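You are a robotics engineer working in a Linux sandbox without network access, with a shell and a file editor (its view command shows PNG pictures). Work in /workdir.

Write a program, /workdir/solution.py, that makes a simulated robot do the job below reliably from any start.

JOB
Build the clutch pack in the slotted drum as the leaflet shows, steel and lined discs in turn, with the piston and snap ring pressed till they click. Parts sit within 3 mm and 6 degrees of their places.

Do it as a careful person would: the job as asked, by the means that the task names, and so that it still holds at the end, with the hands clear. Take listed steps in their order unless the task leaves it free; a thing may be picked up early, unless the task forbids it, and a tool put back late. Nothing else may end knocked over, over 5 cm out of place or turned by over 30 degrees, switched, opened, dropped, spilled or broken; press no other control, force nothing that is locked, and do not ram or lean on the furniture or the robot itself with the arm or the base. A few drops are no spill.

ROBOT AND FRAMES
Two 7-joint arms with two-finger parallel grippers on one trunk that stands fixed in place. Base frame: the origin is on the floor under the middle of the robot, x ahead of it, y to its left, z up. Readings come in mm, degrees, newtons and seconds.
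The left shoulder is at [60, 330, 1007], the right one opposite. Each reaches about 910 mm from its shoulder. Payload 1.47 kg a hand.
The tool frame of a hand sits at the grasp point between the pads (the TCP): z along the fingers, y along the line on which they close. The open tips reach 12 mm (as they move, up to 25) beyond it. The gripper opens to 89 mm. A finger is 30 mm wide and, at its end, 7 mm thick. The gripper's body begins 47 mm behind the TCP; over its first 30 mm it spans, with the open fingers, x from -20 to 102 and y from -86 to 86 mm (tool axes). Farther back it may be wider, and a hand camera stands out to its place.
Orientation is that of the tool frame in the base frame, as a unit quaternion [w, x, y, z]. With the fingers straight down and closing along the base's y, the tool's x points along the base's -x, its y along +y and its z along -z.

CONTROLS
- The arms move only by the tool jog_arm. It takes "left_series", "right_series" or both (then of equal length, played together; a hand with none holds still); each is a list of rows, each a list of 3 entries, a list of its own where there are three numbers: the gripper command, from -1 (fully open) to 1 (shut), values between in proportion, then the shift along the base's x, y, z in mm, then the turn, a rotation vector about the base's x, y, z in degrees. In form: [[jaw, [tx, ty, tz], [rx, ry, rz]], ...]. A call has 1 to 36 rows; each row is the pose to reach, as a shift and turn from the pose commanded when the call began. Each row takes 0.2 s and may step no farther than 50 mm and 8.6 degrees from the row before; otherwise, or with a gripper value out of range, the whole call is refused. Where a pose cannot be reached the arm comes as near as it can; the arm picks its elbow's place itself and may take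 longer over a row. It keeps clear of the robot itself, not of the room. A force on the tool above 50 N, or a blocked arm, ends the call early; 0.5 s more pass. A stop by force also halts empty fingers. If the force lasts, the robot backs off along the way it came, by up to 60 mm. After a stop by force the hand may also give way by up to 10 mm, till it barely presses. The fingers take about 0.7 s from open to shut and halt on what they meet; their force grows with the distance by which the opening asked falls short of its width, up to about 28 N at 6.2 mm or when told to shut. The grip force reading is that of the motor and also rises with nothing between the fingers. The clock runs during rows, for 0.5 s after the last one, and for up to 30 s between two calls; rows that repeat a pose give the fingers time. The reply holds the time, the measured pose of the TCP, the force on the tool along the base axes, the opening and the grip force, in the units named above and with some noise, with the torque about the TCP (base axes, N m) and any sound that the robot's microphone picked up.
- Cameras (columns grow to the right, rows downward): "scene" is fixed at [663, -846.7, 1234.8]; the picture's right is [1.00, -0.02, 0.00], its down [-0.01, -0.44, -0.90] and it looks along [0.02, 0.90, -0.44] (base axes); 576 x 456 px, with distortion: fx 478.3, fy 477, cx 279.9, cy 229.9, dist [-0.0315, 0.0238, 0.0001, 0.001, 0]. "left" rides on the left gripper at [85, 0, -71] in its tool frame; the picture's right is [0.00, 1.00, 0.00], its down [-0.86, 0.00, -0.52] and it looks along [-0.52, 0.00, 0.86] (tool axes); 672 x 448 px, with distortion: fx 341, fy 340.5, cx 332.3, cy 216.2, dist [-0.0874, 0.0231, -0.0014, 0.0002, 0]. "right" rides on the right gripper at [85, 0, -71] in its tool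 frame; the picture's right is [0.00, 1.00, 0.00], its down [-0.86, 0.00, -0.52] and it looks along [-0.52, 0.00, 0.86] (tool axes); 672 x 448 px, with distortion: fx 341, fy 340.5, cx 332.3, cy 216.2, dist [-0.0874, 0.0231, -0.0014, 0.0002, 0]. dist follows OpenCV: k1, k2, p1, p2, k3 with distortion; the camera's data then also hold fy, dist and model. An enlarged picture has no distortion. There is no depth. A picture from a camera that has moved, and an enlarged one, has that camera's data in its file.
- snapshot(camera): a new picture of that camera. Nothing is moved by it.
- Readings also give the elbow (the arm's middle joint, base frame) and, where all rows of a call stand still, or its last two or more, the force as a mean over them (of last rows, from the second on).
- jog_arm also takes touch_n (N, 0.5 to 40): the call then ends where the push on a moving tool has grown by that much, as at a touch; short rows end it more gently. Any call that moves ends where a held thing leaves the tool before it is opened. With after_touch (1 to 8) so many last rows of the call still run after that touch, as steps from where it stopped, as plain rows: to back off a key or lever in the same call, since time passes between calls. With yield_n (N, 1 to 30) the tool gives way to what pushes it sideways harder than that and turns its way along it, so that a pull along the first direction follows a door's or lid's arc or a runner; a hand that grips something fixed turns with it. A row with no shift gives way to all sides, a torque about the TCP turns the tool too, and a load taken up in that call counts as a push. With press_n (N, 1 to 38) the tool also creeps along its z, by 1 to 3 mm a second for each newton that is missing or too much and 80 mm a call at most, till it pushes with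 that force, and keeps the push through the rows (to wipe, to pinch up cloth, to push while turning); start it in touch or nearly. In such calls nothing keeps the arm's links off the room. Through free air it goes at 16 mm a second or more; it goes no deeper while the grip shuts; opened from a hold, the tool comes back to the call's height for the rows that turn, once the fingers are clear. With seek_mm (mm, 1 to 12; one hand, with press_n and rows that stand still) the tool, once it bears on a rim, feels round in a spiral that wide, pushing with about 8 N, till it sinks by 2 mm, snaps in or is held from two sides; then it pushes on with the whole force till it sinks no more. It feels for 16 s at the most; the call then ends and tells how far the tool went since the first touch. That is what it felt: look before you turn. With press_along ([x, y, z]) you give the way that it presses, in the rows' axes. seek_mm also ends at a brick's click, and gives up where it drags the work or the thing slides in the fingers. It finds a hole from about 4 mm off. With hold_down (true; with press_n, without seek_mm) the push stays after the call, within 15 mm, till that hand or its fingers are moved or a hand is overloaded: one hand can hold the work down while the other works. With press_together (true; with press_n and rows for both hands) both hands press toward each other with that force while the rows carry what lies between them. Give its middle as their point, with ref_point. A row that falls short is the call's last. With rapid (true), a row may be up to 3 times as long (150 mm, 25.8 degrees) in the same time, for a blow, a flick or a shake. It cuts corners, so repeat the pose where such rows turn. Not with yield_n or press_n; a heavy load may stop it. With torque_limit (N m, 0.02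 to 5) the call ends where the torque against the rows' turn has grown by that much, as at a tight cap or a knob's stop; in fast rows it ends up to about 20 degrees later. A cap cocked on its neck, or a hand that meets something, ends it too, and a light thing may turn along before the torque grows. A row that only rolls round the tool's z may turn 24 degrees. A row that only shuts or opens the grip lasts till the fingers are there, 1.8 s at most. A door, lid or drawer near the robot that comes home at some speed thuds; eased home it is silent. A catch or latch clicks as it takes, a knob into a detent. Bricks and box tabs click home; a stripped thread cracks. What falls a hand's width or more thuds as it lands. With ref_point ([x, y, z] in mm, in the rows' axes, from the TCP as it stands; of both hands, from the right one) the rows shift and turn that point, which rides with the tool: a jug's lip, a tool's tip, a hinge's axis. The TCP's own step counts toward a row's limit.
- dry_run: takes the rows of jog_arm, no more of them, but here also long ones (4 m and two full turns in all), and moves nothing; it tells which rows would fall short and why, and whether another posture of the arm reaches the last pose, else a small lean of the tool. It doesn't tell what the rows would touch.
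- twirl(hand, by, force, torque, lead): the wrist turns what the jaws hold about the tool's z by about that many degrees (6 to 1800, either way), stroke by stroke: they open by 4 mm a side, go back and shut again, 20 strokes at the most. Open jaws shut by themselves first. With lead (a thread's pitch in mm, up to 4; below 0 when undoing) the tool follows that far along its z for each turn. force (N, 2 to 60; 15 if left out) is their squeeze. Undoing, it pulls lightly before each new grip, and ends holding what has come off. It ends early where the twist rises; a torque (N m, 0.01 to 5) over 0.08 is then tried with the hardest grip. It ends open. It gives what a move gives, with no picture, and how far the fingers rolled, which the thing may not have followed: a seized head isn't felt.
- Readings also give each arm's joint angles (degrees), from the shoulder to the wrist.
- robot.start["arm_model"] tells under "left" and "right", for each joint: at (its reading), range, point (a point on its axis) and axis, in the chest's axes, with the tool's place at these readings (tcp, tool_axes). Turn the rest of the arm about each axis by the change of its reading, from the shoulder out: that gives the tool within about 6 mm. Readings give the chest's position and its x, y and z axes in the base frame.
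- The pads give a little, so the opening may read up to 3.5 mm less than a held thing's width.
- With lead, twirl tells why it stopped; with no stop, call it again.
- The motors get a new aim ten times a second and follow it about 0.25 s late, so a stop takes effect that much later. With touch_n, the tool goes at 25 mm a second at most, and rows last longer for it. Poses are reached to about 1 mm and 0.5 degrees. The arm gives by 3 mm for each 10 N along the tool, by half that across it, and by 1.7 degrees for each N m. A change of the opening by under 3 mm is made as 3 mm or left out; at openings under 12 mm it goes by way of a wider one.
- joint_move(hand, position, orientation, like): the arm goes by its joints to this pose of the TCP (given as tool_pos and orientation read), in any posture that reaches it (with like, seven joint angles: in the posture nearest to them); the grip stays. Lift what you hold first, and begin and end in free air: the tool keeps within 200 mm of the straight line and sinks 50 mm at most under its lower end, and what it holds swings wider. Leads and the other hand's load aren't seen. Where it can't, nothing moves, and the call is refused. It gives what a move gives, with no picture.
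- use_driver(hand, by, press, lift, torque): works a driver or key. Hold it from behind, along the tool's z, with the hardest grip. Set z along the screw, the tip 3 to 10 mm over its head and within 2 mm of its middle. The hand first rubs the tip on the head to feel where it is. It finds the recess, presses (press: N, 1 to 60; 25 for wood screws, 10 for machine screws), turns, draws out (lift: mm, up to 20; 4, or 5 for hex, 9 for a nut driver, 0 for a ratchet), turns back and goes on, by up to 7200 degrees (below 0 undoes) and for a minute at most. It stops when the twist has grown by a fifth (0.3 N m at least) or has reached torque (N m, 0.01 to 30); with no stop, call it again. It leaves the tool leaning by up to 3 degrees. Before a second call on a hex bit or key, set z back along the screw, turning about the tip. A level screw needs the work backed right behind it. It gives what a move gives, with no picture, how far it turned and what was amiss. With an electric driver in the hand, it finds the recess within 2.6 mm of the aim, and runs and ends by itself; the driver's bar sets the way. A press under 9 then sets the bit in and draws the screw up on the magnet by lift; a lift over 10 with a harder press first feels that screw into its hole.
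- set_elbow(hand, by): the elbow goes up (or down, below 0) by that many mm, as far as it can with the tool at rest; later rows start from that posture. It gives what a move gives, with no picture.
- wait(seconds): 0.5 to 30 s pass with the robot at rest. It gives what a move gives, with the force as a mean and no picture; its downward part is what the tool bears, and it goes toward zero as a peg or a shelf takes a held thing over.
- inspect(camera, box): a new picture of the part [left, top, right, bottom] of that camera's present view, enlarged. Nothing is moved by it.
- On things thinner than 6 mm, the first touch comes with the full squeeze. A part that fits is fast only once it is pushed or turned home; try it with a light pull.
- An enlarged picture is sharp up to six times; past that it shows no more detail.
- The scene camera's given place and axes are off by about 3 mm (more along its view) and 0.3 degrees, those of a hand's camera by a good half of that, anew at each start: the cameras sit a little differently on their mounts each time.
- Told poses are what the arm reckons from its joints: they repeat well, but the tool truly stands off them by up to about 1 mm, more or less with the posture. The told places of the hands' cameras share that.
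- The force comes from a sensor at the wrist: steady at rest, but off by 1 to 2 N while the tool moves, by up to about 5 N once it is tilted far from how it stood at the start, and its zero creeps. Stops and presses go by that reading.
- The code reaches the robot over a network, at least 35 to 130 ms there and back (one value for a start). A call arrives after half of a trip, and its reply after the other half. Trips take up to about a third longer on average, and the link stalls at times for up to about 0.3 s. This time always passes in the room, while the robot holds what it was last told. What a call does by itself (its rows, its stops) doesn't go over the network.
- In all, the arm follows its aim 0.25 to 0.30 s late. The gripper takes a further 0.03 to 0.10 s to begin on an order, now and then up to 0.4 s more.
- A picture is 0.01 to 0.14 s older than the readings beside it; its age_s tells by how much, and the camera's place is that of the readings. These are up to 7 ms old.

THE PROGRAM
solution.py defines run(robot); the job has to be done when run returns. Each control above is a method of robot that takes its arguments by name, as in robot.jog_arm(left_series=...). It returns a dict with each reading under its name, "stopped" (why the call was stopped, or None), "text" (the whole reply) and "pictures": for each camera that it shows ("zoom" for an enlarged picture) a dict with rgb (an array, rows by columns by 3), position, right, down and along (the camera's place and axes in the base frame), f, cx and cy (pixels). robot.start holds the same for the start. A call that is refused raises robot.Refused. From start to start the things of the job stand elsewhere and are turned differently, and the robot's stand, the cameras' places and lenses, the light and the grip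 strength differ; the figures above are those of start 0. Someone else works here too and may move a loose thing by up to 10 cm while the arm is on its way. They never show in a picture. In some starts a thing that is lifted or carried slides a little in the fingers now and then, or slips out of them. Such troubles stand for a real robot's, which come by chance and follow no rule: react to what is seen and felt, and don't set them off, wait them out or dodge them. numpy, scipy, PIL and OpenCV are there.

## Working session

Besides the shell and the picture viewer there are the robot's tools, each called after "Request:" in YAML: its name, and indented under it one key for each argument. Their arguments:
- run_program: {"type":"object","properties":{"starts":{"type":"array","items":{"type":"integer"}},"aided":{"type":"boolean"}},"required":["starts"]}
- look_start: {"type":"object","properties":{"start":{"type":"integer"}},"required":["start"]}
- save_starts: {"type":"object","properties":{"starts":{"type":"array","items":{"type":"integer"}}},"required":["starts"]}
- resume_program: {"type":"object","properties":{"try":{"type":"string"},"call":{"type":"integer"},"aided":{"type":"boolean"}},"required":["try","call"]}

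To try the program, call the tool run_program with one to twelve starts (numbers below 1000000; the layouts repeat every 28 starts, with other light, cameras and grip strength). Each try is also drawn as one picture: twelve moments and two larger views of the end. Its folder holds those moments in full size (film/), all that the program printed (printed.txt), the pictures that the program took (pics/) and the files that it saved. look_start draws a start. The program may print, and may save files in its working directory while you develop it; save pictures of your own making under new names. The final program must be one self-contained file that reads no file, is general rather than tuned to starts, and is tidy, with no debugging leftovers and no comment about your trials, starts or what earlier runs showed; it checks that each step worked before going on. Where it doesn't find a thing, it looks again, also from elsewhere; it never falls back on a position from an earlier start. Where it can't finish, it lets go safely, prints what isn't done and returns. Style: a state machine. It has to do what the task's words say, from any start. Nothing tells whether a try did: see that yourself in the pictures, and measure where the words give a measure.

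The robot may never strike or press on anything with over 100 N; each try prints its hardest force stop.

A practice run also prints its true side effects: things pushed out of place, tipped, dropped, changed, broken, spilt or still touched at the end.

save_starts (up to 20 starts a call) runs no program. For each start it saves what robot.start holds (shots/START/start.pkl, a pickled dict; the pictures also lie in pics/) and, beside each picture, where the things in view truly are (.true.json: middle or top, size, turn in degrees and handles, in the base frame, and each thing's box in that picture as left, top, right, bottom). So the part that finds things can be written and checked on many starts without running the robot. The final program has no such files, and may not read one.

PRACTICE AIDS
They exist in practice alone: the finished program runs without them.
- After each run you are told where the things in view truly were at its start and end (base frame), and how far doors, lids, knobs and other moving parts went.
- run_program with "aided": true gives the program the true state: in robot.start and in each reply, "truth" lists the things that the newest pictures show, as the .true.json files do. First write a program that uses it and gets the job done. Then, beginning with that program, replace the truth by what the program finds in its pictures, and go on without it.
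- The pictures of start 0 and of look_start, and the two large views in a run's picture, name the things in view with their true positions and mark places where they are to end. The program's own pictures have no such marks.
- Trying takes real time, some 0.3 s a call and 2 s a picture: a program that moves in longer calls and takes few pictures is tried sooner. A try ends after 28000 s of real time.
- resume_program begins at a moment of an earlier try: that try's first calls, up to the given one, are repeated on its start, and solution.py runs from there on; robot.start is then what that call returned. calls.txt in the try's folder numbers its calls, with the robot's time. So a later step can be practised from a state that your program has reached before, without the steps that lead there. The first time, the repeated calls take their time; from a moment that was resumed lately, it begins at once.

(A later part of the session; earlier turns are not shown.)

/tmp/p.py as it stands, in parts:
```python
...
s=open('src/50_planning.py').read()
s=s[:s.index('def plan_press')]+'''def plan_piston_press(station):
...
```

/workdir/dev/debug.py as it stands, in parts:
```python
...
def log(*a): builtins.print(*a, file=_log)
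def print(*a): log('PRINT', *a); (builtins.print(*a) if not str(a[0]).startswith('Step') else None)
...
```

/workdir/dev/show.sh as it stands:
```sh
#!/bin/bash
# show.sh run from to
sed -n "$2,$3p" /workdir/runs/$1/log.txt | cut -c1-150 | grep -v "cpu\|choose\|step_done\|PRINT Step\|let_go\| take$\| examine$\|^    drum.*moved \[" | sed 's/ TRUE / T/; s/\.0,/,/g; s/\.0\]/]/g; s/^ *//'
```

Request:
run_program:
  starts: [28,31,32,33,34,37,38,39,1009,1010,1016,1020]
  aided: true

```text
start 28: the program ran to its end; ended at 933 s after 668 calls; force stops 0; side effects: none; picture: runs/037_start28/film.png
truly, at the start (base frame, mm): return spring pack middle [591.0, 77.0, 766.0], turned -91.0 degrees; needle thrust race middle [590.0, 8.0, 764.0], turned -90.0 degrees; lugged steel disc middle [606.0, 198.0, 763.0], turned -65.0 degrees; lined disc middle [643.0, -90.0, 763.0], turned -87.0 degrees; lugged steel disc middle [765.0, 189.0, 763.0], turned -65.0 degrees; lined disc middle [759.0, -99.0, 763.0], turned -100.0 degrees; lugged steel disc middle [620.0, 330.0, 763.0], turned -54.0 degrees; lined disc middle [644.0, -202.0, 760.0], turned -85.0 degrees; lugged steel disc middle [755.0, 330.0, 763.0], turned -62.0 degrees; lined disc middle [755.0, -230.0, 763.0], turned -92.0 degrees; thick backing disc middle [599.0, 470.0, 764.0], turned -57.0 degrees; splined hub middle [677.0, -329.0, 776.0], turned 40.0 degrees; apply piston middle [713.0, 430.0, 769.0], turned -125.0 degrees; snap ring middle [620.0, -360.0, 767.0], turned -89.0 degrees; slotted drum middle [745.0, 50.0, 791.0], turned -90.0 degrees
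truly, at the end (base frame, mm): return spring pack middle [745.0, 49.0, 789.0], turned -90.0 degrees; needle thrust race middle [746.0, 49.0, 796.0], turned -31.0 degrees; lugged steel disc middle [745.0, 49.0, 803.0], turned -89.0 degrees; lined disc middle [745.0, 49.0, 805.0], turned -119.0 degrees; lugged steel disc middle [746.0, 50.0, 798.0], turned -89.0 degrees; lined disc middle [745.0, 49.0, 801.0], turned -89.0 degrees; lugged steel disc middle [745.0, 50.0, 813.0], turned -90.0 degrees; lined disc middle [745.0, 49.0, 810.0], turned -151.0 degrees; lugged steel disc middle [745.0, 49.0, 808.0], turned -89.0 degrees; lined disc middle [745.0, 50.0, 815.0], turned -92.0 degrees; thick backing disc middle [745.0, 50.0, 818.0], turned -90.0 degrees; splined hub middle [745.0, 49.0, 814.0], turned 60.0 degrees; apply piston middle [745.0, 49.0, 788.0], turned -165.0 degrees; snap ring middle [745.0, 50.0, 822.0], turned -90.0 degrees

start 31: the program ran to its end; ended at 940 s after 683 calls; force stops 0; side effects: none; picture: runs/037_start31/film.png
truly, at the start (base frame, mm): return spring pack middle [583.0, -12.0, 766.0], turned -91.0 degrees; needle thrust race middle [590.0, -92.0, 764.0], turned -90.0 degrees; lugged steel disc middle [620.0, 100.0, 763.0], turned -57.0 degrees; lined disc middle [620.0, -192.0, 763.0], turned -89.0 degrees; lugged steel disc middle [756.0, 86.0, 763.0], turned -64.0 degrees; lined disc middle [751.0, -218.0, 763.0], turned -95.0 degrees; lugged steel disc middle [620.0, 230.0, 763.0], turned -54.0 degrees; lined disc middle [620.0, -330.0, 763.0], turned -84.0 degrees; lugged steel disc middle [755.0, 230.0, 763.0], turned -62.0 degrees; lined disc middle [755.0, -330.0, 763.0], turned -92.0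 degrees; thick backing disc middle [619.0, 359.0, 764.0], turned -60.0 degrees; splined hub middle [691.0, -425.0, 770.0], turned -113.0 degrees; apply piston middle [708.0, 385.0, 769.0], turned 135.0 degrees; snap ring middle [617.0, -444.0, 763.0], turned -89.0 degrees; slotted drum middle [745.0, -50.0, 791.0], turned -90.0 degrees
truly, at the end (base frame, mm): return spring pack middle [745.0, -50.0, 789.0], turned -89.0 degrees; needle thrust race middle [745.0, -51.0, 796.0], turned -146.0 degrees; lugged steel disc middle [745.0, -50.0, 803.0], turned -90.0 degrees; lined disc middle [745.0, -50.0, 805.0], turned -92.0 degrees; lugged steel disc middle [745.0, -50.0, 798.0], turned -90.0 degrees; lined disc middle [745.0, -50.0, 801.0], turned -92.0 degrees; lugged steel disc middle [745.0, -50.0, 813.0], turned -90.0 degrees; lined disc middle [745.0, -50.0, 815.0], turned -62.0 degrees; lugged steel disc middle [745.0, -50.0, 808.0], turned -90.0 degrees; lined disc middle [745.0, -50.0, 810.0], turned -92.0 degrees; thick backing disc middle [745.0, -50.0, 818.0], turned -89.0 degrees; splined hub middle [745.0, -50.0, 814.0], turned -90.0 degrees; apply piston middle [745.0, -50.0, 788.0], turned 113.0 degrees; snap ring middle [745.0, -50.0, 822.0], turned -91.0 degrees

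start 32: the program ran to its end; ended at 900 s after 672 calls; force stops 0; side effects: none; picture: runs/037_start32/film.png
truly, at the start (base frame, mm): return spring pack middle [590.0, -12.0, 766.0], turned -90.0 degrees; needle thrust race middle [590.0, -92.0, 764.0], turned -90.0 degrees; lugged steel disc middle [620.0, 100.0, 763.0], turned -57.0 degrees; lined disc middle [620.0, -200.0, 763.0], turned -87.0 degrees; lugged steel disc middle [777.0, 81.0, 761.0], turned -62.0 degrees; lined disc middle [753.0, -212.0, 763.0], turned -90.0 degrees; lugged steel disc middle [620.0, 228.0, 763.0], turned -52.0 degrees; lined disc middle [624.0, -346.0, 763.0], turned -83.0 degrees; lugged steel disc middle [772.0, 239.0, 763.0], turned -62.0 degrees; lined disc middle [757.0, -354.0, 763.0], turned -94.0 degrees; thick backing disc middle [633.0, 370.0, 764.0], turned -65.0 degrees; splined hub middle [628.0, -192.0, 781.0], turned -172.0 degrees; apply piston middle [651.0, 255.0, 773.0], turned 13.0 degrees; snap ring middle [612.0, -459.0, 763.0], turned -89.0 degrees
truly, at the end (base frame, mm): return spring pack middle [745.0, -50.0, 789.0], turned -83.0 degrees; needle thrust race middle [745.0, -50.0, 796.0], turned -146.0 degrees; lugged steel disc middle [745.0, -50.0, 803.0], turned -86.0 degrees; lined disc middle [746.0, -50.0, 815.0], turned -85.0 degrees; lugged steel disc middle [745.0, -50.0, 798.0], turned -26.0 degrees; lined disc middle [745.0, -50.0, 801.0], turned -86.0 degrees; lugged steel disc middle [745.0, -50.0, 813.0], turned -86.0 degrees; lined disc middle [746.0, -50.0, 810.0], turned -55.0 degrees; lugged steel disc middle [745.0, -50.0, 808.0], turned -26.0 degrees; lined disc middle [746.0, -50.0, 805.0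], turned -86.0 degrees; thick backing disc middle [745.0, -50.0, 818.0], turned -86.0 degrees; splined hub middle [745.0, -50.0, 814.0], turned -144.0 degrees; apply piston middle [745.0, -50.0, 788.0], turned -4.0 degrees; snap ring middle [745.0, -50.0, 822.0], turned -87.0 degrees

start 33: the program ran to its end; ended at 907 s after 672 calls; force stops 0; side effects: none; picture: runs/037_start33/film.png
truly, at the start (base frame, mm): return spring pack middle [590.0, 36.0, 766.0], turned -94.0 degrees; needle thrust race middle [590.0, -42.0, 764.0], turned -90.0 degrees; lugged steel disc middle [620.0, 150.0, 763.0], turned -57.0 degrees; lined disc middle [624.0, -159.0, 763.0], turned -92.0 degrees; lugged steel disc middle [773.0, 131.0, 761.0], turned -61.0 degrees; lined disc middle [755.0, -150.0, 763.0], turned -95.0 degrees; lugged steel disc middle [618.0, 280.0, 763.0], turned -53.0 degrees; lined disc middle [619.0, -272.0, 763.0], turned -90.0 degrees; lugged steel disc middle [755.0, 280.0, 763.0], turned -62.0 degrees; lined disc middle [750.0, -313.0, 762.0], turned -98.0 degrees; thick backing disc middle [621.0, 426.0, 764.0], turned -60.0 degrees; splined hub middle [625.0, -471.0, 775.0], turned -111.0 degrees; apply piston middle [630.0, 272.0, 773.0], turned -159.0 degrees; snap ring middle [623.0, -422.0, 773.0], turned -90.0 degrees
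truly, at the end (base frame, mm): return spring pack middle [745.0, 0.0, 789.0], turned -97.0 degrees; needle thrust race middle [745.0, 0.0, 796.0], turned -30.0 degrees; lugged steel disc middle [744.0, 0.0, 803.0], turned -89.0 degrees; lined disc middle [745.0, 0.0, 805.0], turned -88.0 degrees; lugged steel disc middle [744.0, -1.0, 798.0], turned -29.0 degrees; lined disc middle [745.0, 0.0, 801.0], turned -88.0 degrees; lugged steel disc middle [745.0, 0.0, 813.0], turned -90.0 degrees; lined disc middle [745.0, 0.0, 810.0], turned -88.0 degrees; lugged steel disc middle [745.0, 0.0, 808.0], turned -90.0 degrees; lined disc middle [745.0, 0.0, 815.0], turned -88.0 degrees; thick backing disc middle [745.0, 0.0, 818.0], turned -90.0 degrees; splined hub middle [745.0, 0.0, 814.0], turned -56.0 degrees; apply piston middle [745.0, 0.0, 788.0], turned -168.0 degrees; snap ring middle [745.0, 0.0, 822.0], turned -90.0 degrees

start 34: the program ran to its end; ended at 972 s after 747 calls; force stops 0; side effects: none; picture: runs/037_start34/film.png
truly, at the start (base frame, mm): return spring pack middle [590.0, -12.0, 766.0], turned -90.0 degrees; needle thrust race middle [590.0, -92.0, 764.0], turned -90.0 degrees; lugged steel disc middle [619.0, 101.0, 763.0], turned -58.0 degrees; lined disc middle [620.0, -200.0, 763.0], turned -87.0 degrees; lugged steel disc middle [774.0, 86.0, 761.0], turned -68.0 degrees; lined disc middle [755.0, -200.0, 763.0], turned -95.0 degrees; lugged steel disc middle [622.0, 226.0, 763.0], turned -51.0 degrees; lined disc middle [613.0, -338.0, 763.0], turned -86.0 degrees; lugged steel disc middle [755.0, 230.0, 763.0], turned -62.0 degrees; lined disc middle [754.0, -339.0, 763.0], turned -87.0 degrees;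 thick backing disc middle [628.0, 372.0, 764.0], turned -58.0 degrees; splined hub middle [746.0, -447.0, 778.0], turned -140.0 degrees; apply piston middle [627.0, 277.0, 772.0], turned 148.0 degrees; snap ring middle [619.0, -468.0, 763.0], turned -84.0 degrees; slotted drum middle [745.0, -50.0, 791.0], turned -90.0 degrees
truly, at the end (base frame, mm): return spring pack middle [744.0, -51.0, 789.0], turned -85.0 degrees; needle thrust race middle [745.0, -50.0, 796.0], turned -136.0 degrees; lugged steel disc middle [745.0, -50.0, 803.0], turned -83.0 degrees; lined disc middle [744.0, -50.0, 805.0], turned -82.0 degrees; lugged steel disc middle [744.0, -50.0, 798.0], turned -23.0 degrees; lined disc middle [744.0, -50.0, 801.0], turned -82.0 degrees; lugged steel disc middle [745.0, -50.0, 813.0], turned -83.0 degrees; lined disc middle [744.0, -50.0, 815.0], turned -51.0 degrees; lugged steel disc middle [745.0, -50.0, 808.0], turned -83.0 degrees; lined disc middle [744.0, -50.0, 810.0], turned -52.0 degrees; thick backing disc middle [744.0, -50.0, 818.0], turned -83.0 degrees; splined hub middle [744.0, -50.0, 814.0], turned -110.0 degrees; apply piston middle [745.0, -50.0, 788.0], turned 134.0 degrees; snap ring middle [745.0, -50.0, 822.0], turned -85.0 degrees

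start 37: the program ran to its end; ended at 871 s after 646 calls; force stops 0; side effects: none; picture: runs/037_start37/film.png
truly, at the start (base frame, mm): return spring pack middle [590.0, -21.0, 766.0], turned -90.0 degrees; needle thrust race middle [590.0, -92.0, 764.0], turned -90.0 degrees; lugged steel disc middle [603.0, 101.0, 763.0], turned -57.0 degrees; lined disc middle [620.0, -200.0, 763.0], turned -87.0 degrees; lugged steel disc middle [745.0, 124.0, 762.0], turned -82.0 degrees; lined disc middle [757.0, -210.0, 763.0], turned -101.0 degrees; lugged steel disc middle [620.0, 230.0, 763.0], turned -54.0 degrees; lined disc middle [628.0, -336.0, 763.0], turned -83.0 degrees; lugged steel disc middle [767.0, 273.0, 764.0], turned -61.0 degrees; lined disc middle [747.0, -327.0, 763.0], turned -89.0 degrees; thick backing disc middle [620.0, 360.0, 764.0], turned -60.0 degrees; splined hub middle [760.0, -459.0, 778.0], turned 18.0 degrees; apply piston middle [857.0, 282.0, 762.0], turned -160.0 degrees; snap ring middle [622.0, -458.0, 763.0], turned -93.0 degrees
truly, at the end (base frame, mm): return spring pack middle [745.0, -51.0, 789.0], turned -86.0 degrees; needle thrust race middle [745.0, -51.0, 796.0], turned -149.0 degrees; lugged steel disc middle [745.0, -51.0, 803.0], turned -91.0 degrees; lined disc middle [745.0, -50.0, 805.0], turned -90.0 degrees; lugged steel disc middle [745.0, -51.0, 798.0], turned -30.0 degrees; lined disc middle [746.0, -50.0, 801.0], turned -90.0 degrees; lugged steel disc middle [744.0, -51.0, 808.0], turned -91.0 degrees; lined disc middle [745.0, -50.0, 815.0], turned -61.0 degrees; lugged steel disc middle [745.0, -50.0, 813.0], turned -151.0 degrees; lined disc middle [745.0, -50.0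, 810.0], turned -61.0 degrees; thick backing disc middle [745.0, -50.0, 818.0], turned -91.0 degrees; splined hub middle [745.0, -50.0, 814.0], turned 60.0 degrees; apply piston middle [745.0, -51.0, 788.0], turned 170.0 degrees; snap ring middle [745.0, -50.0, 822.0], turned -91.0 degrees

start 38: the program ran to its end; ended at 1074 s after 786 calls; force stops 0; side effects: none; picture: runs/037_start38/film.png
truly, at the start (base frame, mm): return spring pack middle [597.0, -16.0, 766.0], turned -93.0 degrees; needle thrust race middle [588.0, -88.0, 764.0], turned -89.0 degrees; lugged steel disc middle [620.0, 100.0, 763.0], turned -57.0 degrees; lined disc middle [616.0, -215.0, 763.0], turned -91.0 degrees; lugged steel disc middle [768.0, 84.0, 762.0], turned -67.0 degrees; lined disc middle [751.0, -196.0, 763.0], turned -92.0 degrees; lugged steel disc middle [620.0, 230.0, 763.0], turned -54.0 degrees; lined disc middle [617.0, -325.0, 763.0], turned -85.0 degrees; lugged steel disc middle [755.0, 230.0, 763.0], turned -62.0 degrees; lined disc middle [761.0, -332.0, 763.0], turned -101.0 degrees; thick backing disc middle [599.0, 362.0, 764.0], turned -60.0 degrees; splined hub middle [688.0, -343.0, 770.0], turned -36.0 degrees; apply piston middle [786.0, 315.0, 772.0], turned 91.0 degrees; snap ring middle [628.0, -476.0, 762.0], turned -90.0 degrees; slotted drum middle [745.0, -50.0, 791.0], turned -90.0 degrees
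truly, at the end (base frame, mm): return spring pack middle [744.0, -50.0, 789.0], turned -98.0 degrees; needle thrust race middle [744.0, -51.0, 796.0], turned -46.0 degrees; lugged steel disc middle [744.0, -50.0, 803.0], turned -97.0 degrees; lined disc middle [744.0, -51.0, 805.0], turned -102.0 degrees; lugged steel disc middle [745.0, -51.0, 798.0], turned -97.0 degrees; lined disc middle [744.0, -51.0, 801.0], turned -102.0 degrees; lugged steel disc middle [745.0, -50.0, 813.0], turned -97.0 degrees; lined disc middle [744.0, -51.0, 815.0], turned -72.0 degrees; lugged steel disc middle [744.0, -50.0, 808.0], turned -97.0 degrees; lined disc middle [744.0, -51.0, 810.0], turned -102.0 degrees; thick backing disc middle [745.0, -50.0, 818.0], turned -97.0 degrees; splined hub middle [744.0, -51.0, 814.0], turned -11.0 degrees; apply piston middle [744.0, -50.0, 788.0], turned 56.0 degrees; snap ring middle [651.0, -451.0, 755.0], turned -94.0 degrees
Not done: snap ring.

start 39: the program ran to its end; ended at 1148 s after 792 calls; force stops 0; side effects: none; picture: runs/037_start39/film.png
truly, at the start (base frame, mm): return spring pack middle [593.0, -19.0, 766.0], turned -88.0 degrees; needle thrust race middle [588.0, -87.0, 764.0], turned -88.0 degrees; lugged steel disc middle [620.0, 100.0, 763.0], turned -57.0 degrees; lined disc middle [627.0, -215.0, 763.0], turned -84.0 degrees; lugged steel disc middle [755.0, 97.0, 763.0], turned -67.0 degrees; lined disc middle [752.0, -199.0, 763.0], turned -88.0 degrees; lugged steel disc middle [620.0, 230.0, 763.0], turned -54.0 degrees; lined disc middle [619.0, -329.0, 763.0], turned -86.0 degrees; lugged steel disc middle [755.0, 230.0, 763.0], turned -62.0 degrees; lined disc middle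 [752.0, -326.0, 763.0], turned -94.0 degrees; thick backing disc middle [707.0, 368.0, 762.0], turned -54.0 degrees; splined hub middle [808.0, -395.0, 770.0], turned 118.0 degrees; apply piston middle [720.0, 171.0, 773.0], turned 169.0 degrees; snap ring middle [612.0, -437.0, 762.0], turned -92.0 degrees; slotted drum middle [745.0, -50.0, 791.0], turned -90.0 degrees
truly, at the end (base frame, mm): return spring pack middle [745.0, -51.0, 789.0], turned -89.0 degrees; needle thrust race middle [745.0, -51.0, 796.0], turned -150.0 degrees; lugged steel disc middle [745.0, -51.0, 803.0], turned -91.0 degrees; lined disc middle [745.0, -50.0, 805.0], turned -62.0 degrees; lugged steel disc middle [745.0, -51.0, 798.0], turned -91.0 degrees; lined disc middle [745.0, -50.0, 801.0], turned -93.0 degrees; lugged steel disc middle [745.0, -50.0, 813.0], turned -92.0 degrees; lined disc middle [745.0, -50.0, 815.0], turned -62.0 degrees; lugged steel disc middle [745.0, -50.0, 808.0], turned -92.0 degrees; lined disc middle [745.0, -50.0, 810.0], turned -92.0 degrees; thick backing disc middle [745.0, -50.0, 818.0], turned -92.0 degrees; splined hub middle [745.0, -50.0, 814.0], turned 149.0 degrees; apply piston middle [745.0, -50.0, 788.0], turned 144.0 degrees; snap ring middle [619.0, -428.0, 760.0], turned -90.0 degrees
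Not done: snap ring.

start 1009: the program ran to its end; ended at 872 s after 639 calls; force stops 0; side effects: none; picture: runs/037_start1009/film.png
truly, at the start (base frame, mm): return spring pack middle [590.0, 88.0, 766.0], turned -90.0 degrees; needle thrust race middle [590.0, 8.0, 764.0], turned -90.0 degrees; lugged steel disc middle [620.0, 200.0, 763.0], turned -57.0 degrees; lined disc middle [627.0, -90.0, 763.0], turned -91.0 degrees; lugged steel disc middle [765.0, 185.0, 763.0], turned -62.0 degrees; lined disc middle [753.0, -120.0, 763.0], turned -93.0 degrees; lugged steel disc middle [619.0, 330.0, 770.0], turned -55.0 degrees; lined disc middle [619.0, -204.0, 763.0], turned -88.0 degrees; lugged steel disc middle [755.0, 330.0, 763.0], turned -62.0 degrees; lined disc middle [752.0, -241.0, 763.0], turned -96.0 degrees; thick backing disc middle [602.0, 477.0, 762.0], turned -58.0 degrees; splined hub middle [750.0, -393.0, 778.0], turned 28.0 degrees; apply piston middle [576.0, 328.0, 770.0], turned 151.0 degrees; snap ring middle [617.0, -323.0, 760.0], turned -91.0 degrees; slotted drum middle [745.0, 50.0, 791.0], turned -90.0 degrees
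truly, at the end (base frame, mm): return spring pack middle [745.0, 49.0, 789.0], turned -91.0 degrees; needle thrust race middle [745.0, 50.0, 796.0], turned -32.0 degrees; lugged steel disc middle [745.0, 50.0, 803.0], turned -90.0 degrees; lined disc middle [745.0, 50.0, 805.0], turned -91.0 degrees; lugged steel disc middle [745.0, 49.0, 798.0], turned -90.0 degrees; lined disc middle [746.0, 50.0, 801.0], turned -90.0 degrees; lugged steel disc middle [745.0, 50.0, 813.0], turned -91.0 degrees; lined disc middle [745.0, 50.0, 810.0], turned -91.0 degrees; lugged steel disc middle [745.0, 50.0, 808.0], turned -91.0 degrees; lined disc middle [745.0, 50.0, 815.0], turned -91.0 degrees; thick backing disc middle [745.0, 50.0, 818.0], turned -31.0 degrees; splined hub middle [745.0, 50.0, 814.0], turned 60.0 degrees; apply piston middle [745.0, 50.0, 788.0], turned 121.0 degrees; snap ring middle [745.0, 50.0, 822.0], turned -91.0 degrees

start 1010: the program ran to its end; ended at 866 s after 642 calls; force stops 0; side effects: none; picture: runs/037_start1010/film.png
truly, at the start (base frame, mm): return spring pack middle [585.0, -20.0, 766.0], turned -93.0 degrees; needle thrust race middle [590.0, -92.0, 764.0], turned -90.0 degrees; lugged steel disc middle [620.0, 100.0, 763.0], turned -57.0 degrees; lined disc middle [617.0, -204.0, 763.0], turned -87.0 degrees; lugged steel disc middle [769.0, 87.0, 763.0], turned -64.0 degrees; lined disc middle [759.0, -211.0, 763.0], turned -96.0 degrees; lugged steel disc middle [620.0, 230.0, 763.0], turned -54.0 degrees; lined disc middle [619.0, -339.0, 763.0], turned -87.0 degrees; lugged steel disc middle [755.0, 230.0, 763.0], turned -62.0 degrees; lined disc middle [756.0, -329.0, 763.0], turned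 -92.0 degrees; thick backing disc middle [619.0, 374.0, 764.0], turned -73.0 degrees; splined hub middle [646.0, -438.0, 781.0], turned 179.0 degrees; apply piston middle [733.0, 304.0, 772.0], turned -41.0 degrees; snap ring middle [620.0, -460.0, 763.0], turned -90.0 degrees
truly, at the end (base frame, mm): return spring pack middle [745.0, -51.0, 789.0], turned -94.0 degrees; needle thrust race middle [745.0, -51.0, 796.0], turned -150.0 degrees; lugged steel disc middle [745.0, -50.0, 803.0], turned -94.0 degrees; lined disc middle [745.0, -51.0, 805.0], turned -95.0 degrees; lugged steel disc middle [745.0, -50.0, 798.0], turned -93.0 degrees; lined disc middle [745.0, -51.0, 801.0], turned -95.0 degrees; lugged steel disc middle [745.0, -50.0, 813.0], turned -94.0 degrees; lined disc middle [745.0, -51.0, 815.0], turned -65.0 degrees; lugged steel disc middle [745.0, -50.0, 808.0], turned -94.0 degrees; lined disc middle [745.0, -51.0, 810.0], turned -95.0 degrees; thick backing disc middle [745.0, -50.0, 818.0], turned -94.0 degrees; splined hub middle [745.0, -51.0, 814.0], turned -154.0 degrees; apply piston middle [745.0, -50.0, 788.0], turned -64.0 degrees; snap ring middle [745.0, -50.0, 822.0], turned -94.0 degrees

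start 1016: the program ran to its end; ended at 963 s after 724 calls; force stops 0; side effects: none; picture: runs/037_start1016/film.png
truly, at the start (base frame, mm): return spring pack middle [598.0, -129.0, 765.0], turned -91.0 degrees; needle thrust race middle [590.0, -192.0, 764.0], turned -90.0 degrees; lugged steel disc middle [607.0, 3.0, 763.0], turned -52.0 degrees; lined disc middle [620.0, -300.0, 763.0], turned -87.0 degrees; lugged steel disc middle [773.0, -19.0, 761.0], turned -68.0 degrees; lined disc middle [729.0, -319.0, 762.0], turned -95.0 degrees; lugged steel disc middle [620.0, 130.0, 763.0], turned -54.0 degrees; lined disc middle [620.0, -430.0, 763.0], turned -84.0 degrees; lugged steel disc middle [754.0, 130.0, 763.0], turned -62.0 degrees; lined disc middle [757.0, -437.0, 763.0], turned -92.0 degrees; thick backing disc middle [636.0, 274.0, 762.0], turned -65.0 degrees; splined hub middle [710.0, -323.0, 777.0], turned 9.0 degrees; apply piston middle [766.0, 153.0, 773.0], turned 91.0 degrees; snap ring middle [620.0, -557.0, 763.0], turned -92.0 degrees; slotted drum middle [745.0, -150.0, 791.0], turned -90.0 degrees
truly, at the end (base frame, mm): return spring pack middle [745.0, -150.0, 789.0], turned -94.0 degrees; needle thrust race middle [745.0, -151.0, 796.0], turned -148.0 degrees; lugged steel disc middle [746.0, -150.0, 803.0], turned -30.0 degrees; lined disc middle [745.0, -151.0, 801.0], turned -90.0 degrees; lugged steel disc middle [745.0, -151.0, 798.0], turned -30.0 degrees; lined disc middle [745.0, -150.0, 815.0], turned 0.0 degrees; lugged steel disc middle [745.0, -150.0, 808.0], turned -91.0 degrees; lined disc middle [745.0, -150.0, 810.0], turned -60.0 degrees; lugged steel disc middle [745.0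, -151.0, 813.0], turned -90.0 degrees; lined disc middle [745.0, -150.0, 805.0], turned -60.0 degrees; thick backing disc middle [745.0, -151.0, 818.0], turned -150.0 degrees; splined hub middle [745.0, -150.0, 814.0], turned 31.0 degrees; apply piston middle [745.0, -150.0, 788.0], turned 51.0 degrees; snap ring middle [745.0, -150.0, 822.0], turned -91.0 degrees; slotted drum middle [745.0, -150.0, 791.0], turned -90.0 degrees

start 1020: the program ran to its end; ended at 527 s after 258 calls; force stops 0; side effects: none; picture: runs/037_start1020/film.png
truly, at the start (base frame, mm): return spring pack middle [593.0, -28.0, 766.0], turned -94.0 degrees; needle thrust race middle [590.0, -92.0, 764.0], turned -90.0 degrees; lugged steel disc middle [620.0, 100.0, 763.0], turned -57.0 degrees; lined disc middle [619.0, -199.0, 773.0], turned -84.0 degrees; lugged steel disc middle [755.0, 100.0, 763.0], turned -65.0 degrees; lined disc middle [752.0, -189.0, 763.0], turned -93.0 degrees; lugged steel disc middle [618.0, 238.0, 763.0], turned -41.0 degrees; lined disc middle [617.0, -328.0, 763.0], turned -87.0 degrees; lugged steel disc middle [755.0, 230.0, 763.0], turned -62.0 degrees; lined disc middle [754.0, -311.0, 763.0], turned -92.0 degrees; thick backing disc middle [604.0, 367.0, 764.0], turned -54.0 degrees; splined hub middle [571.0, -213.0, 775.0], turned -83.0 degrees; apply piston middle [590.0, 246.0, 773.0], turned -65.0 degrees; snap ring middle [673.0, -444.0, 760.0], turned -85.0 degrees; slotted drum middle [745.0, -50.0, 791.0], turned -90.0 degrees
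truly, at the end (base frame, mm): return spring pack middle [744.0, -48.0, 795.0], turned -95.0 degrees; needle thrust race middle [590.0, -92.0, 764.0], turned -90.0 degrees; lugged steel disc middle [620.0, 100.0, 763.0], turned -57.0 degrees; lined disc middle [621.0, -199.0, 763.0], turned -83.0 degrees; lugged steel disc middle [755.0, 100.0, 763.0], turned -65.0 degrees; lined disc middle [752.0, -189.0, 763.0], turned -93.0 degrees; lugged steel disc middle [618.0, 238.0, 763.0], turned -41.0 degrees; lined disc middle [617.0, -328.0, 763.0], turned -87.0 degrees; lugged steel disc middle [755.0, 230.0, 763.0], turned -62.0 degrees; lined disc middle [754.0, -311.0, 763.0], turned -92.0 degrees; thick backing disc middle [604.0, 367.0, 764.0], turned -54.0 degrees; splined hub middle [590.0, -11.0, 778.0], turned -60.0 degrees; apply piston middle [745.0, -50.0, 788.0], turned -85.0 degrees; snap ring middle [673.0, -444.0, 760.0], turned -85.0 degrees
Not done: spring pack, thrust race, steel disc, lined disc, steel disc, lined disc, steel disc, lined disc, steel disc, lined disc, backing disc, hub, snap ring.
```

```bash
cd /workdir; python3 dev/sum.py 037; for s in 38 39; do n=$(grep -n "Step 13" runs/037_start$s/log.txt | cut -d: -f1); echo "== $s"; bash dev/show.sh 037_start$s $n $((n+42)) | cut -c1-140; done
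```

```text
037_start28 steps 14 off:thrust9/7#167[1,2,-2,2,0,-1] examine>choose#329 mesh24s aside:snap
037_start31 steps 14 NOTHELD:piston21/12#45 recover#47 survey#54 off:thrust9/7#193[1,-1,-2,-4,-2,0] off:hub12/12#558[-1,0,-1,-1,-1,4] mesh40s off:snap36/5#633[-2,-2,2,2,-1,1]
037_start32 steps 14 survey#427 aside:hub mesh19s
037_start33 steps 14 off:steel27/5#353[-1,0,3,0,0,0] survey#416 put_back#551 aside:hub mesh23s
037_start34 steps 14 SLID:thrust9/7#170[0,0,2,2,0,1] survey#433 mesh36s check>choose#621 mesh38s
037_start37 steps 14 put_back#132 aside:spring mesh9s
037_start38 steps 13 off:thrust21/7#169[0,2,-3,3,-1,0] off:steel33/5#213[-2,0,2,1,-1,0] put_back#543 aside:hub mesh39s check>choose#621 mesh38s NOTHELD:snap24/3#705 recover#707 survey#714 survey#732 survey#750 survey#768 give_up#786
037_start39 steps 13 aside:steel off:steel27/5#377[-1,0,3,0,0,0] approach>choose#517 survey#521 mesh9s NOTHELD:snap18/2#633 take>choose#641 NOTHELD:snap33/3#647 take>choose#655 examine>choose#661 NOTHELD:snap18/4#667 take>choose#675 survey#679 examine>choose#701 NOTHELD:snap21/3#708 take>choose#716 survey#720 survey#738 survey#756 survey#774 give_up#792
037_start1009 steps 14 mesh12s NOTHELD:snap0/3#569 take>choose#577 examine>choose#582
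037_start1010 steps 14 mesh29s
037_start1016 steps 14 aside:piston off:thrust3/5#184[1,0,-3,-2,-1,1] survey#449 aside:hub mesh38s NOTHELD:snap3/6#659 take>choose#667
037_start1020 steps 1 check>choose#151 survey#151 aside:hub survey#186 survey#204 survey#222 survey#240 give_up#258
== 38
snap r [ 627.8 -477.   763.1] t8.8 y-89.7 s0.75 T[628, -476, 762] t9 y-90 err [-0.3 -0.9  0.1] r lean 24 depth 3 w61 cost 9.5 dir -59
#698 t=920 approach
close snap [-0.5 -0.6  1.2] 0.3  [-0.8 -1.6  1.3]
#702 r touch_n 631.4 -481.9 785.2 F -0.3 -0.2 0.2 w 55.0 g 0.1 
#703 r 631.4 -481.8 785.1 F 0.0 -0.1 0.0 w 69.0 g 0.1 
held [-0.2 -1.3  1.6] [0.4 1.1 0.1] s0.69 tilt 8.9 yaw -89.4 T[628, -476, 792] t9 y-90 err [-1.9 -2.1  1.2]
#705 t=929 carry
NOT HELD T[651, -451, 755] t0 y-94 err [-32.2  -9.6  89.1]
#707 t=931 recover
#708 t=936 check
#709 r 691.9 -73.0 884.3 F 0.2 -0.2 -0.6 w 88.9 g 0.1 
seen None None T[651, -451, 755] t0 y-94 err [ 94.  399.4  65.5]
#714 t=940 survey
snap[-93,-401,-71]t2s0.72
#732 t=967 survey
snap[-93,-402,-73]t1s0.70
#750 t=1003 survey
snap[-93,-401,-73]t1s0.78
#768 t=1039 survey
snap[-93,-402,-73]t1s0.75
#786 t=1074 give_up
PRINT Not done: snap ring.
#786 t=1074 finish
== 39
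snap r [ 612.8 -436.6  763.1] t9.0 y-91.7 s0.78 T[612, -437, 762] t9 y-92 err [0.9 0.3 0.1] r lean 18 depth 2 w61 cost 16.0 dir 80
#631 t=856 approach
close snap [-0.5 -1.   0.4] -0.0  [ 0.3 -0.8  0.5]
#635 r touch_n 610.9 -430.1 785.9 F -0.2 0.6 -0.2 w 54.7 g 0.1 
#636 r 610.8 -430.0 785.8 F 0.0 0.6 -0.4 w 68.7 g 0.0 
NOT HELD T[613, -437, 762] t9 y-92 err [ 0.  -0.5 28. ]
#640 r 610.7 -429.2 786.5 F 0.1 0.5 -0.4 w 54.7 g 0.1 
snap r [ 613.6 -437.   764. ] t9.1 y-91.3 s0.78 T[613, -437, 762] t9 y-92 err [ 0.7 -0.1  1. ] r lean 33 depth 3 w61 cost 12.3 dir 83
#645 t=883 approach
close snap [-0.7 -1.   0.1] 0.1  [-0.1 -1.2  1.1]
#649 r touch_n 610.0 -435.2 787.0 F -0.4 1.1 -0.6 w 54.7 g 0.0 
#650 r 609.9 -435.2 787.0 F 0.0 1.1 -0.3 w 68.7 g 0.1 
NOT HELD T[610, -438, 762] t8 y-92 err [ 3.4 -0.6 29.7]
#654 r 610.0 -435.1 787.6 F -0.4 0.9 -0.4 w 54.7 g 0.0 
snap r [ 610.6 -437.5  763.5] t8.4 y-91.9 s0.78 T[610, -438, 762] t8 y-92 err [0.7 0.3 0.5] r lean 30 depth 3 w61 cost 10.4 dir -52
snap r [ 610.4 -437.5  763.6] t8.5 y-91.8 s0.78 T[610, -438, 762] t8 y-92 err [0.5 0.4 0.6] r lean 18 depth 4 w60 cost 7.3 dir -63
#665 t=922 approach
close snap [ 0.6 -0.4  0.4] -0.1  [1.2 0.  1. ]
#669 r touch_n 611.1 -438.1 785.0 F 0.5 -0.3 1.0 w 54.1 g 0.1 
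#670 r 611.0 -438.1 784.8 F 0.4 -0.3 0.7 w 67.7 g 0.0 
NOT HELD T[623, -436, 761] t6 y-98 err [-12.4  -1.8  30.6]
#674 r 610.7 -437.7 786.5 F 0.8 -0.5 0.9 w 54.1 g 0.1 
snap r [ 611.1 -437.9  764. ] t8.5 y-91.9 s0.78 T[627, -430, 760] t7 y-92 err [-15.8  -8.    3. ] r lean 39 depth 3 w61 cost 11.8 dir -5
#679 t=946 survey
```

```bash
cd /workdir && s=1020; n=$(grep -n "Step 1:" runs/037_start$s/log.txt | cut -d: -f1); bash dev/show.sh 037_start$s $n $((n+32)) | cut -c1-140; python3 - <<'E'
import glob,re,numpy as np
D={}
for f in glob.glob('/workdir/runs/037_*/log.txt'):
    for l in open(f):
        m=re.match(r'    (\w+).*? \[(.*?)\] t([\d.]+) y.* t(\d+) y.*err \[(.*?)\] (\w) lean',l)
        if m: e=np.array(m[5].split(),float); dt=float(m[3])-float(m[4])
        m2=re.match(r'    close (\w+) *\[(.*?)\] (\S+) +\[(.*?)\]',l)
        if m2: D.setdefault(m2[1],[]).append([*e,dt,*np.array(m2[2].split(),float),float(m2[3])])
np.set_printoptions(precision=2,suppress=True,linewidth=150)
for k,v in D.items(): v=np.array(v); print(k,len(v),'mean',v.mean(0),'sd',v.std(0),'max',np.abs(v).max(0)[3:])
E
```

```text
spring [593.8 -27.7 770. ] t0.5 y0.2 s0.66 T[593, -28, 766] t0 y-94 err [ 0.7  0.4 -0.5] r lean 9 depth 8 w59 cost 6.4 dir 40
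#121 t=209 approach
close spri [-0.1 -0.7  0.4] 0.0  [ 0.6 -0.3 -0.2]
#125 r touch_n 591.0 -30.3 785.3 F 0.2 0.1 0.1 w 66.2 g 0.1 
#126 r 591.0 -30.2 785.5 F 0.0 0.4 0.0 w 58.3 g 27.8 
held [ 0.2 -0.7 -0.2] [-0.1  0.3 -0. ] s0.69 tilt 0.6 yaw 0.2 T[594, -28, 795] t0 y-95 err [-0.2 -0.5 -1.2]
#128 t=228 carry
held [ 0.5 -0.8 -0.1] [ 0.1  0.2 -0. ] s0.70 tilt 0.3 yaw -0.1 T[745, -50, 849] t1 y-95 err [ 0.3 -0.6 -0.9]
drop 33.0 dir 40 to [742.5 -51.5 842.2]
#130 t=232 lower
#132 r touch_n 742.5 -51.4 852.2 F 0.3 -0.3 -0.8 w 58.3 g 27.5 
#137 r 742.5 -51.5 848.3 F 0.3 0.4 -0.4 w 58.3 g 27.2 
#144 r 742.0 -49.9 842.7 F 0.2 0.7 -0.7 w 60.5 g 0.0 
#145 t=246 check
#146 r 742.0 -49.9 863.9 F 0.2 0.4 -0.4 w 88.9 g 0.1 
seen spring [744.2 -46.8 799.2] t12.7 y0.5 s0.70 [-1.1  3.4  5.1] T[744, -48, 795] t12 y-95 err [ 0.5  0.3 -0.2]
#151 t=251 survey
back[-140,418,-60]t1s0.78 stee[-126,288,-63]t0s0.76 snap[-70,-394,-66]t7s0.75 line[-127,-277,-62]t0s0.74 line[9,-260,-62]t0s0.70 stee[11,281
hub [ 566.2 -212.4  792.1] t20.3 y-7.5 s0.47 T[571, -213, 775] t19 y-83 err [0.9 0.5 1.6] r lean 0 depth 12 w38 cost 0.7 dir 13
pist 14 mean [ 0.01  0.21  0.02  0.21 -0.03 -0.08 -0.2   0.  ] sd [0.64 0.56 0.6  0.44 0.29 0.21 0.45 0.  ] max [0.9 0.7 0.4 1.3 0. ]
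spri 13 mean [ 0.22  0.18 -0.18  0.43 -0.27 -0.24  0.01  0.  ] sd [0.59 0.67 0.52 0.37 0.4  0.37 0.44 0.  ] max [1.2 1.4 0.7 0.8 0. ]
thru 11 mean [ 0.37 -0.02 -0.04  0.75  0.25  0.33  0.67 -0.19] sd [0.69 0.71 0.48 0.48 0.78 0.91 0.61 0.18] max [1.7 1.4 1.8 2.1 0.6]
stee 45 mean [ 0.17 -0.06 -0.25  0.34 -0.18  0.    0.09  0.06] sd [0.79 0.61 0.59 0.3  0.45 0.4  0.47 0.1 ] max [1.  1.1 1.  1.7 0.3]
line 44 mean [ 0.45 -0.09  0.26  0.31 -0.18 -0.08 -0.38  0.01] sd [0.53 0.58 0.54 0.16 0.23 0.28 0.38 0.05] max [0.9 0.9 0.8 1.2 0.1]
back 12 mean [ 0.25  0.01 -0.11  0.22 -0.18 -0.22  0.04  0.  ] sd [0.69 0.48 0.48 0.32 0.19 0.55 0.39 0.07] max [0.8 0.5 1.7 1.  0.2]
hub 18 mean [ 0.44 -0.26  0.44  0.63  0.11 -0.01  0.06  0.13] sd [0.58 0.77 0.65 0.37 0.37 0.31 0.43 0.41] max [1.3 1.2 1.1 0.9 1.6]
snap 17 mean [ 0.56 -0.31  0.66  0.62  0.07 -0.09  0.66  0.39] sd [0.61 0.52 0.48 0.95 0.73 0.51 0.7  0.52] max [2.5 1.9 1.  2.8 2. ]
```

```bash
cd /workdir && cat > dev/drift.py <<'E'
import glob,re,sys,numpy as np
np.set_printoptions(precision=2,suppress=True,linewidth=150)
D={}
for f in sorted(glob.glob(f'/workdir/runs/{sys.argv[1]}_*/log.txt')):
    st=''
    for l in open(f):
        m=re.match(r'#(\d+) t=(\d+) (\w+)',l)
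        if m: st=m[3]; first=True
        m=re.match(r'    drop (\S+) dir (\S+) to \[(.*?)\]',l)
        if m: to=np.array(m[3].split(),float); drop=float(m[1]); dr=float(m[2])
        m=re.match(r'   #\d+ (\w) (\S+) (\S+) (\S+) F',l)
        if m and st=='let_go' and first: at=np.array(m.groups()[1:],float); first=False
        m=re.match(r'    seen (\w+).*s[\d.]+ \[(.*?)\]',l)
        if m: D.setdefault(m[1],[]).append([*(at-to),drop,dr,*np.array(m[2].split(),float)[:2]])
for k,v in D.items():
    v=np.array(v); print(k,len(v),'drift mean',v[:,:3].mean(0),'sd',v[:,:3].std(0),'seen mean',v[:,5:].mean(0),'sd',v[:,5:].std(0),'resid sd',(v[:,5:]-v[:,:2]).std(0),'|r|>.7: %.2f'%np.mean(np.hypot(*v[:,5:].T)>.7))
if len(sys.argv)>2: print(np.array(D[sys.argv[2]])[:24])
E
python3 dev/drift.py 037 lined; grep -A7 "snap.*lean [03] depth" runs/037_start1016/log.txt runs/037_start1009/log.txt | cut -d/ -f3- | cut -c9-150 | head -40; sed -n 10,30p runs/037_start31/log.txt | cut -c1-150
```

```text
piston 12 drift mean [-0.23  0.09  0.43] sd [0.33 0.32 0.81] seen mean [-0.09 -0.13] sd [0.24 0.18] resid sd [0.23 0.35] |r|>.7: 0.00
spring 12 drift mean [ 0.1  -0.11  0.21] sd [0.53 0.65 0.46] seen mean [-0.35  0.23] sd [0.35 1.03] resid sd [0.63 0.69] |r|>.7: 0.33
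thrust 11 drift mean [-0.24  0.02 -0.15] sd [0.32 0.26 0.67] seen mean [ 0.18 -0.12] sd [0.16 0.2 ] resid sd [0.24 0.26] |r|>.7: 0.00
steel 44 drift mean [ 0.1  -0.25  0.1 ] sd [0.39 0.49 0.55] seen mean [ 0.04 -0.12] sd [0.41 0.4 ] resid sd [0.45 0.5 ] |r|>.7: 0.25
lined 44 drift mean [ 0.2  -0.06  0.09] sd [0.52 0.57 0.4 ] seen mean [0.43 0.12] sd [0.55 0.59] resid sd [0.34 0.42] |r|>.7: 0.66
backin 11 drift mean [ 0.13 -0.29  0.21] sd [0.43 0.45 0.77] seen mean [-0.11 -0.31] sd [0.49 0.34] resid sd [0.54 0.5 ] |r|>.7: 0.45
hub 13 drift mean [0.75 0.28 0.82] sd [0.49 0.54 0.38] seen mean [-0.02  0.02] sd [0.19 0.12] resid sd [0.44 0.52] |r|>.7: 0.00
snap 9 drift mean [0.13 0.28 0.26] sd [0.45 0.41 0.25] seen mean [ 0.06 -0.02] sd [0.24 0.37] resid sd [0.41 0.63] |r|>.7: 0.11
[[  0.5   0.5   0.7   8.   15.    1.1   0.7]
 [  0.2  -0.9  -0.2   5.  -15.    0.7  -0.9]
 [ -0.1   0.   -0.5   7.   15.    0.8   0.2]
 [  0.2   0.6   0.7   7.   15.   -0.1   0.4]
 [  0.8   0.1  -0.2   5.   15.    0.9   0.2]
 [  0.7   0.4   0.    4.   15.    0.5   0.5]
 [  0.7   0.1  -0.2   4.   15.    0.9   0.3]
 [  0.6   0.7   0.5   4.   15.    0.9   0.4]
 [  0.   -0.5   0.1   5.   14.    0.2  -0.6]
 [  0.1  -1.1   0.2   4.   15.    0.4  -1.3]
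 [ -1.5   0.6   0.    4.   15.   -1.3   0.5]
 [  0.1  -0.1   0.    3.   15.    1.    0.4]
 [  0.2  -0.6  -0.2   8.   15.    0.3  -0.2]
 [ -0.2  -0.7   0.9   4.   15.   -0.5  -0.5]
 [  0.3  -0.4   0.2   4.   15.    0.9   0. ]
 [  0.4  -0.1   0.4   7.   15.    0.4   0.6]
 [ -0.2   0.8   0.5   5.   15.    0.3   0.8]
 [  0.1  -0.2  -0.2   4.   15.    0.6  -0.1]
 [ -0.5   0.1   1.2   4.   15.   -0.1  -0.4]
 [  1.3  -0.3   0.3   3.   15.    1.4  -0.4]
 [  1.7  -0.3  -0.3   4.   15.    1.3  -0.1]
 [ -0.1   0.2  -0.4   3.   15.    0.5   0.9]
 [  0.3   0.5   0.2   4.   16.    0.4   0.5]
 [ -0.3   0.1  -0.4   4.   15.    0.4   0.5]]
    snap r [ 620.2 -556.7  764.7] t2.4 y-91.4 s0.76 TRUE [620.0, -557.0, 763.0] t0 y-92 err [0.2 0.2 0.7] r lean 3 depth 6 w55 cost 2.3 dir -1
#657 t=874 approach
    close snap [ 1.9 -0.3  2.8] 2.0  [ 2.2 -0.1  3.4]
#659 t=877 take
   #661 r touch_n 620.0 -556.0 784.1 F -0.4 -0.5 0.4 w 48.7 g 0.1 
   #662 r 620.2 -556.2 785.2 F -0.2 -1.3 2.5 w 62.9 g 0.1 
    NOT HELD TRUE [620.0, -554.0, 763.0] t0 y-92 err [ 2.4 -2.7 30.5]
   #665 r touch_n 620.7 -555.7 786.0 F -0.8 -0.4 2.3 w 62.9 g 0.3 

    snap r [ 617.4 -322.4  762.7] t5.8 y-90.8 s0.81 TRUE [617.0, -323.0, 760.0] t7 y-91 err [0.5 0.5 1.7] r lean 0 depth 3 w55 cost 4.2 dir -1
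#567 t=760 approach
    close snap [0.8 0.3 0. ] -0.5  [1.3 0.9 1.7]
#569 t=763 take
   #571 r touch_n 618.2 -319.8 781.1 F -0.5 0.3 0.3 w 48.8 g 0.0 
   #572 r 618.4 -319.6 781.8 F -1.1 0.4 2.2 w 63.3 g 0.6 
    NOT HELD TRUE [618.0, -325.0, 760.0] t7 y-92 err [ 0.3  2.8 28.9]
   #575 r touch_n 618.6 -319.5 781.8 F -0.2 0.0 0.3 w 62.9 g 0.8 
    piston [707.  385.9 777.8] t7.4 y-1.0 s0.73 TRUE [708.0, 385.0, 769.0] t7 y135 err [ 0.1  0.9 -0.2] l lean 21 depth 12 w34 cost 3.9 dir 9
#38 t=97 approach
    close pist [ 0.2 -0.3 -0.1] -0.0  [ 0.3  0.6 -0.3]
#40 t=100 take
   #42 l touch_n 703.9 384.9 793.9 F 0.3 -0.1 0.3 w 41.6 g 0.0 
   #43 l 703.8 385.1 794.1 F -0.3 0.2 0.1 w 33.6 g 28.1 
    held [-0.   0.2 -1.3] [ 0.3  0.7 -0.1] s0.78 tilt 7.1 yaw -1.0 TRUE [709.0, 385.0, 797.0] t7 y135 err [-0.3  1.  -0.6]
#45 t=107 carry
   #46 l 704.0 382.9 881.8 F 0.3 -0.2 -0.1 w 0.0 g 21.4 {'stopped': 'in row 5 (left hand): the held thing left the tool; the commanded pose is now the
    NOT HELD TRUE [710.0, 405.0, 769.0] t7 y152 err [ -1.4 -21.5  86.7]
#47 t=108 recover
#48 t=112 check
   #49 l 695.3 -22.1 858.7 F 0.1 0.0 0.3 w 88.9 g 0.1 
    drum [744.7 -49.5 826.6] y-90.0 moved [-0.2 -0.2  0. ] s0.76 n764 TRUE [745.0, -50.0, 791.0] t0 y-90 e
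    seen None None TRUE [710.0, 405.0, 769.0] t8 y152 err [  34.7 -454.5   18.6]
#54 t=117 survey
    pist[-36,457,-49]t7s0.73 snap[-127,-394,-62]t10s0.78 back[-126,411,-61]t0s0.75 spri[-162,39,-59]t1s0.72 stee[-125,282,-64]t0s0.72 stee[-125,152,-6
    cpu 43
#72 t=144 choose
#72 t=144 examine
    piston [708.5 406.2 777.9] t7.6 y-0.5 s0.73 TRUE [710.0, 405.0, 769.0] t8 y152 err [-0.4  1.1 -0. ] l lean 21 depth 12 w34 cost 3.9 dir 10
```

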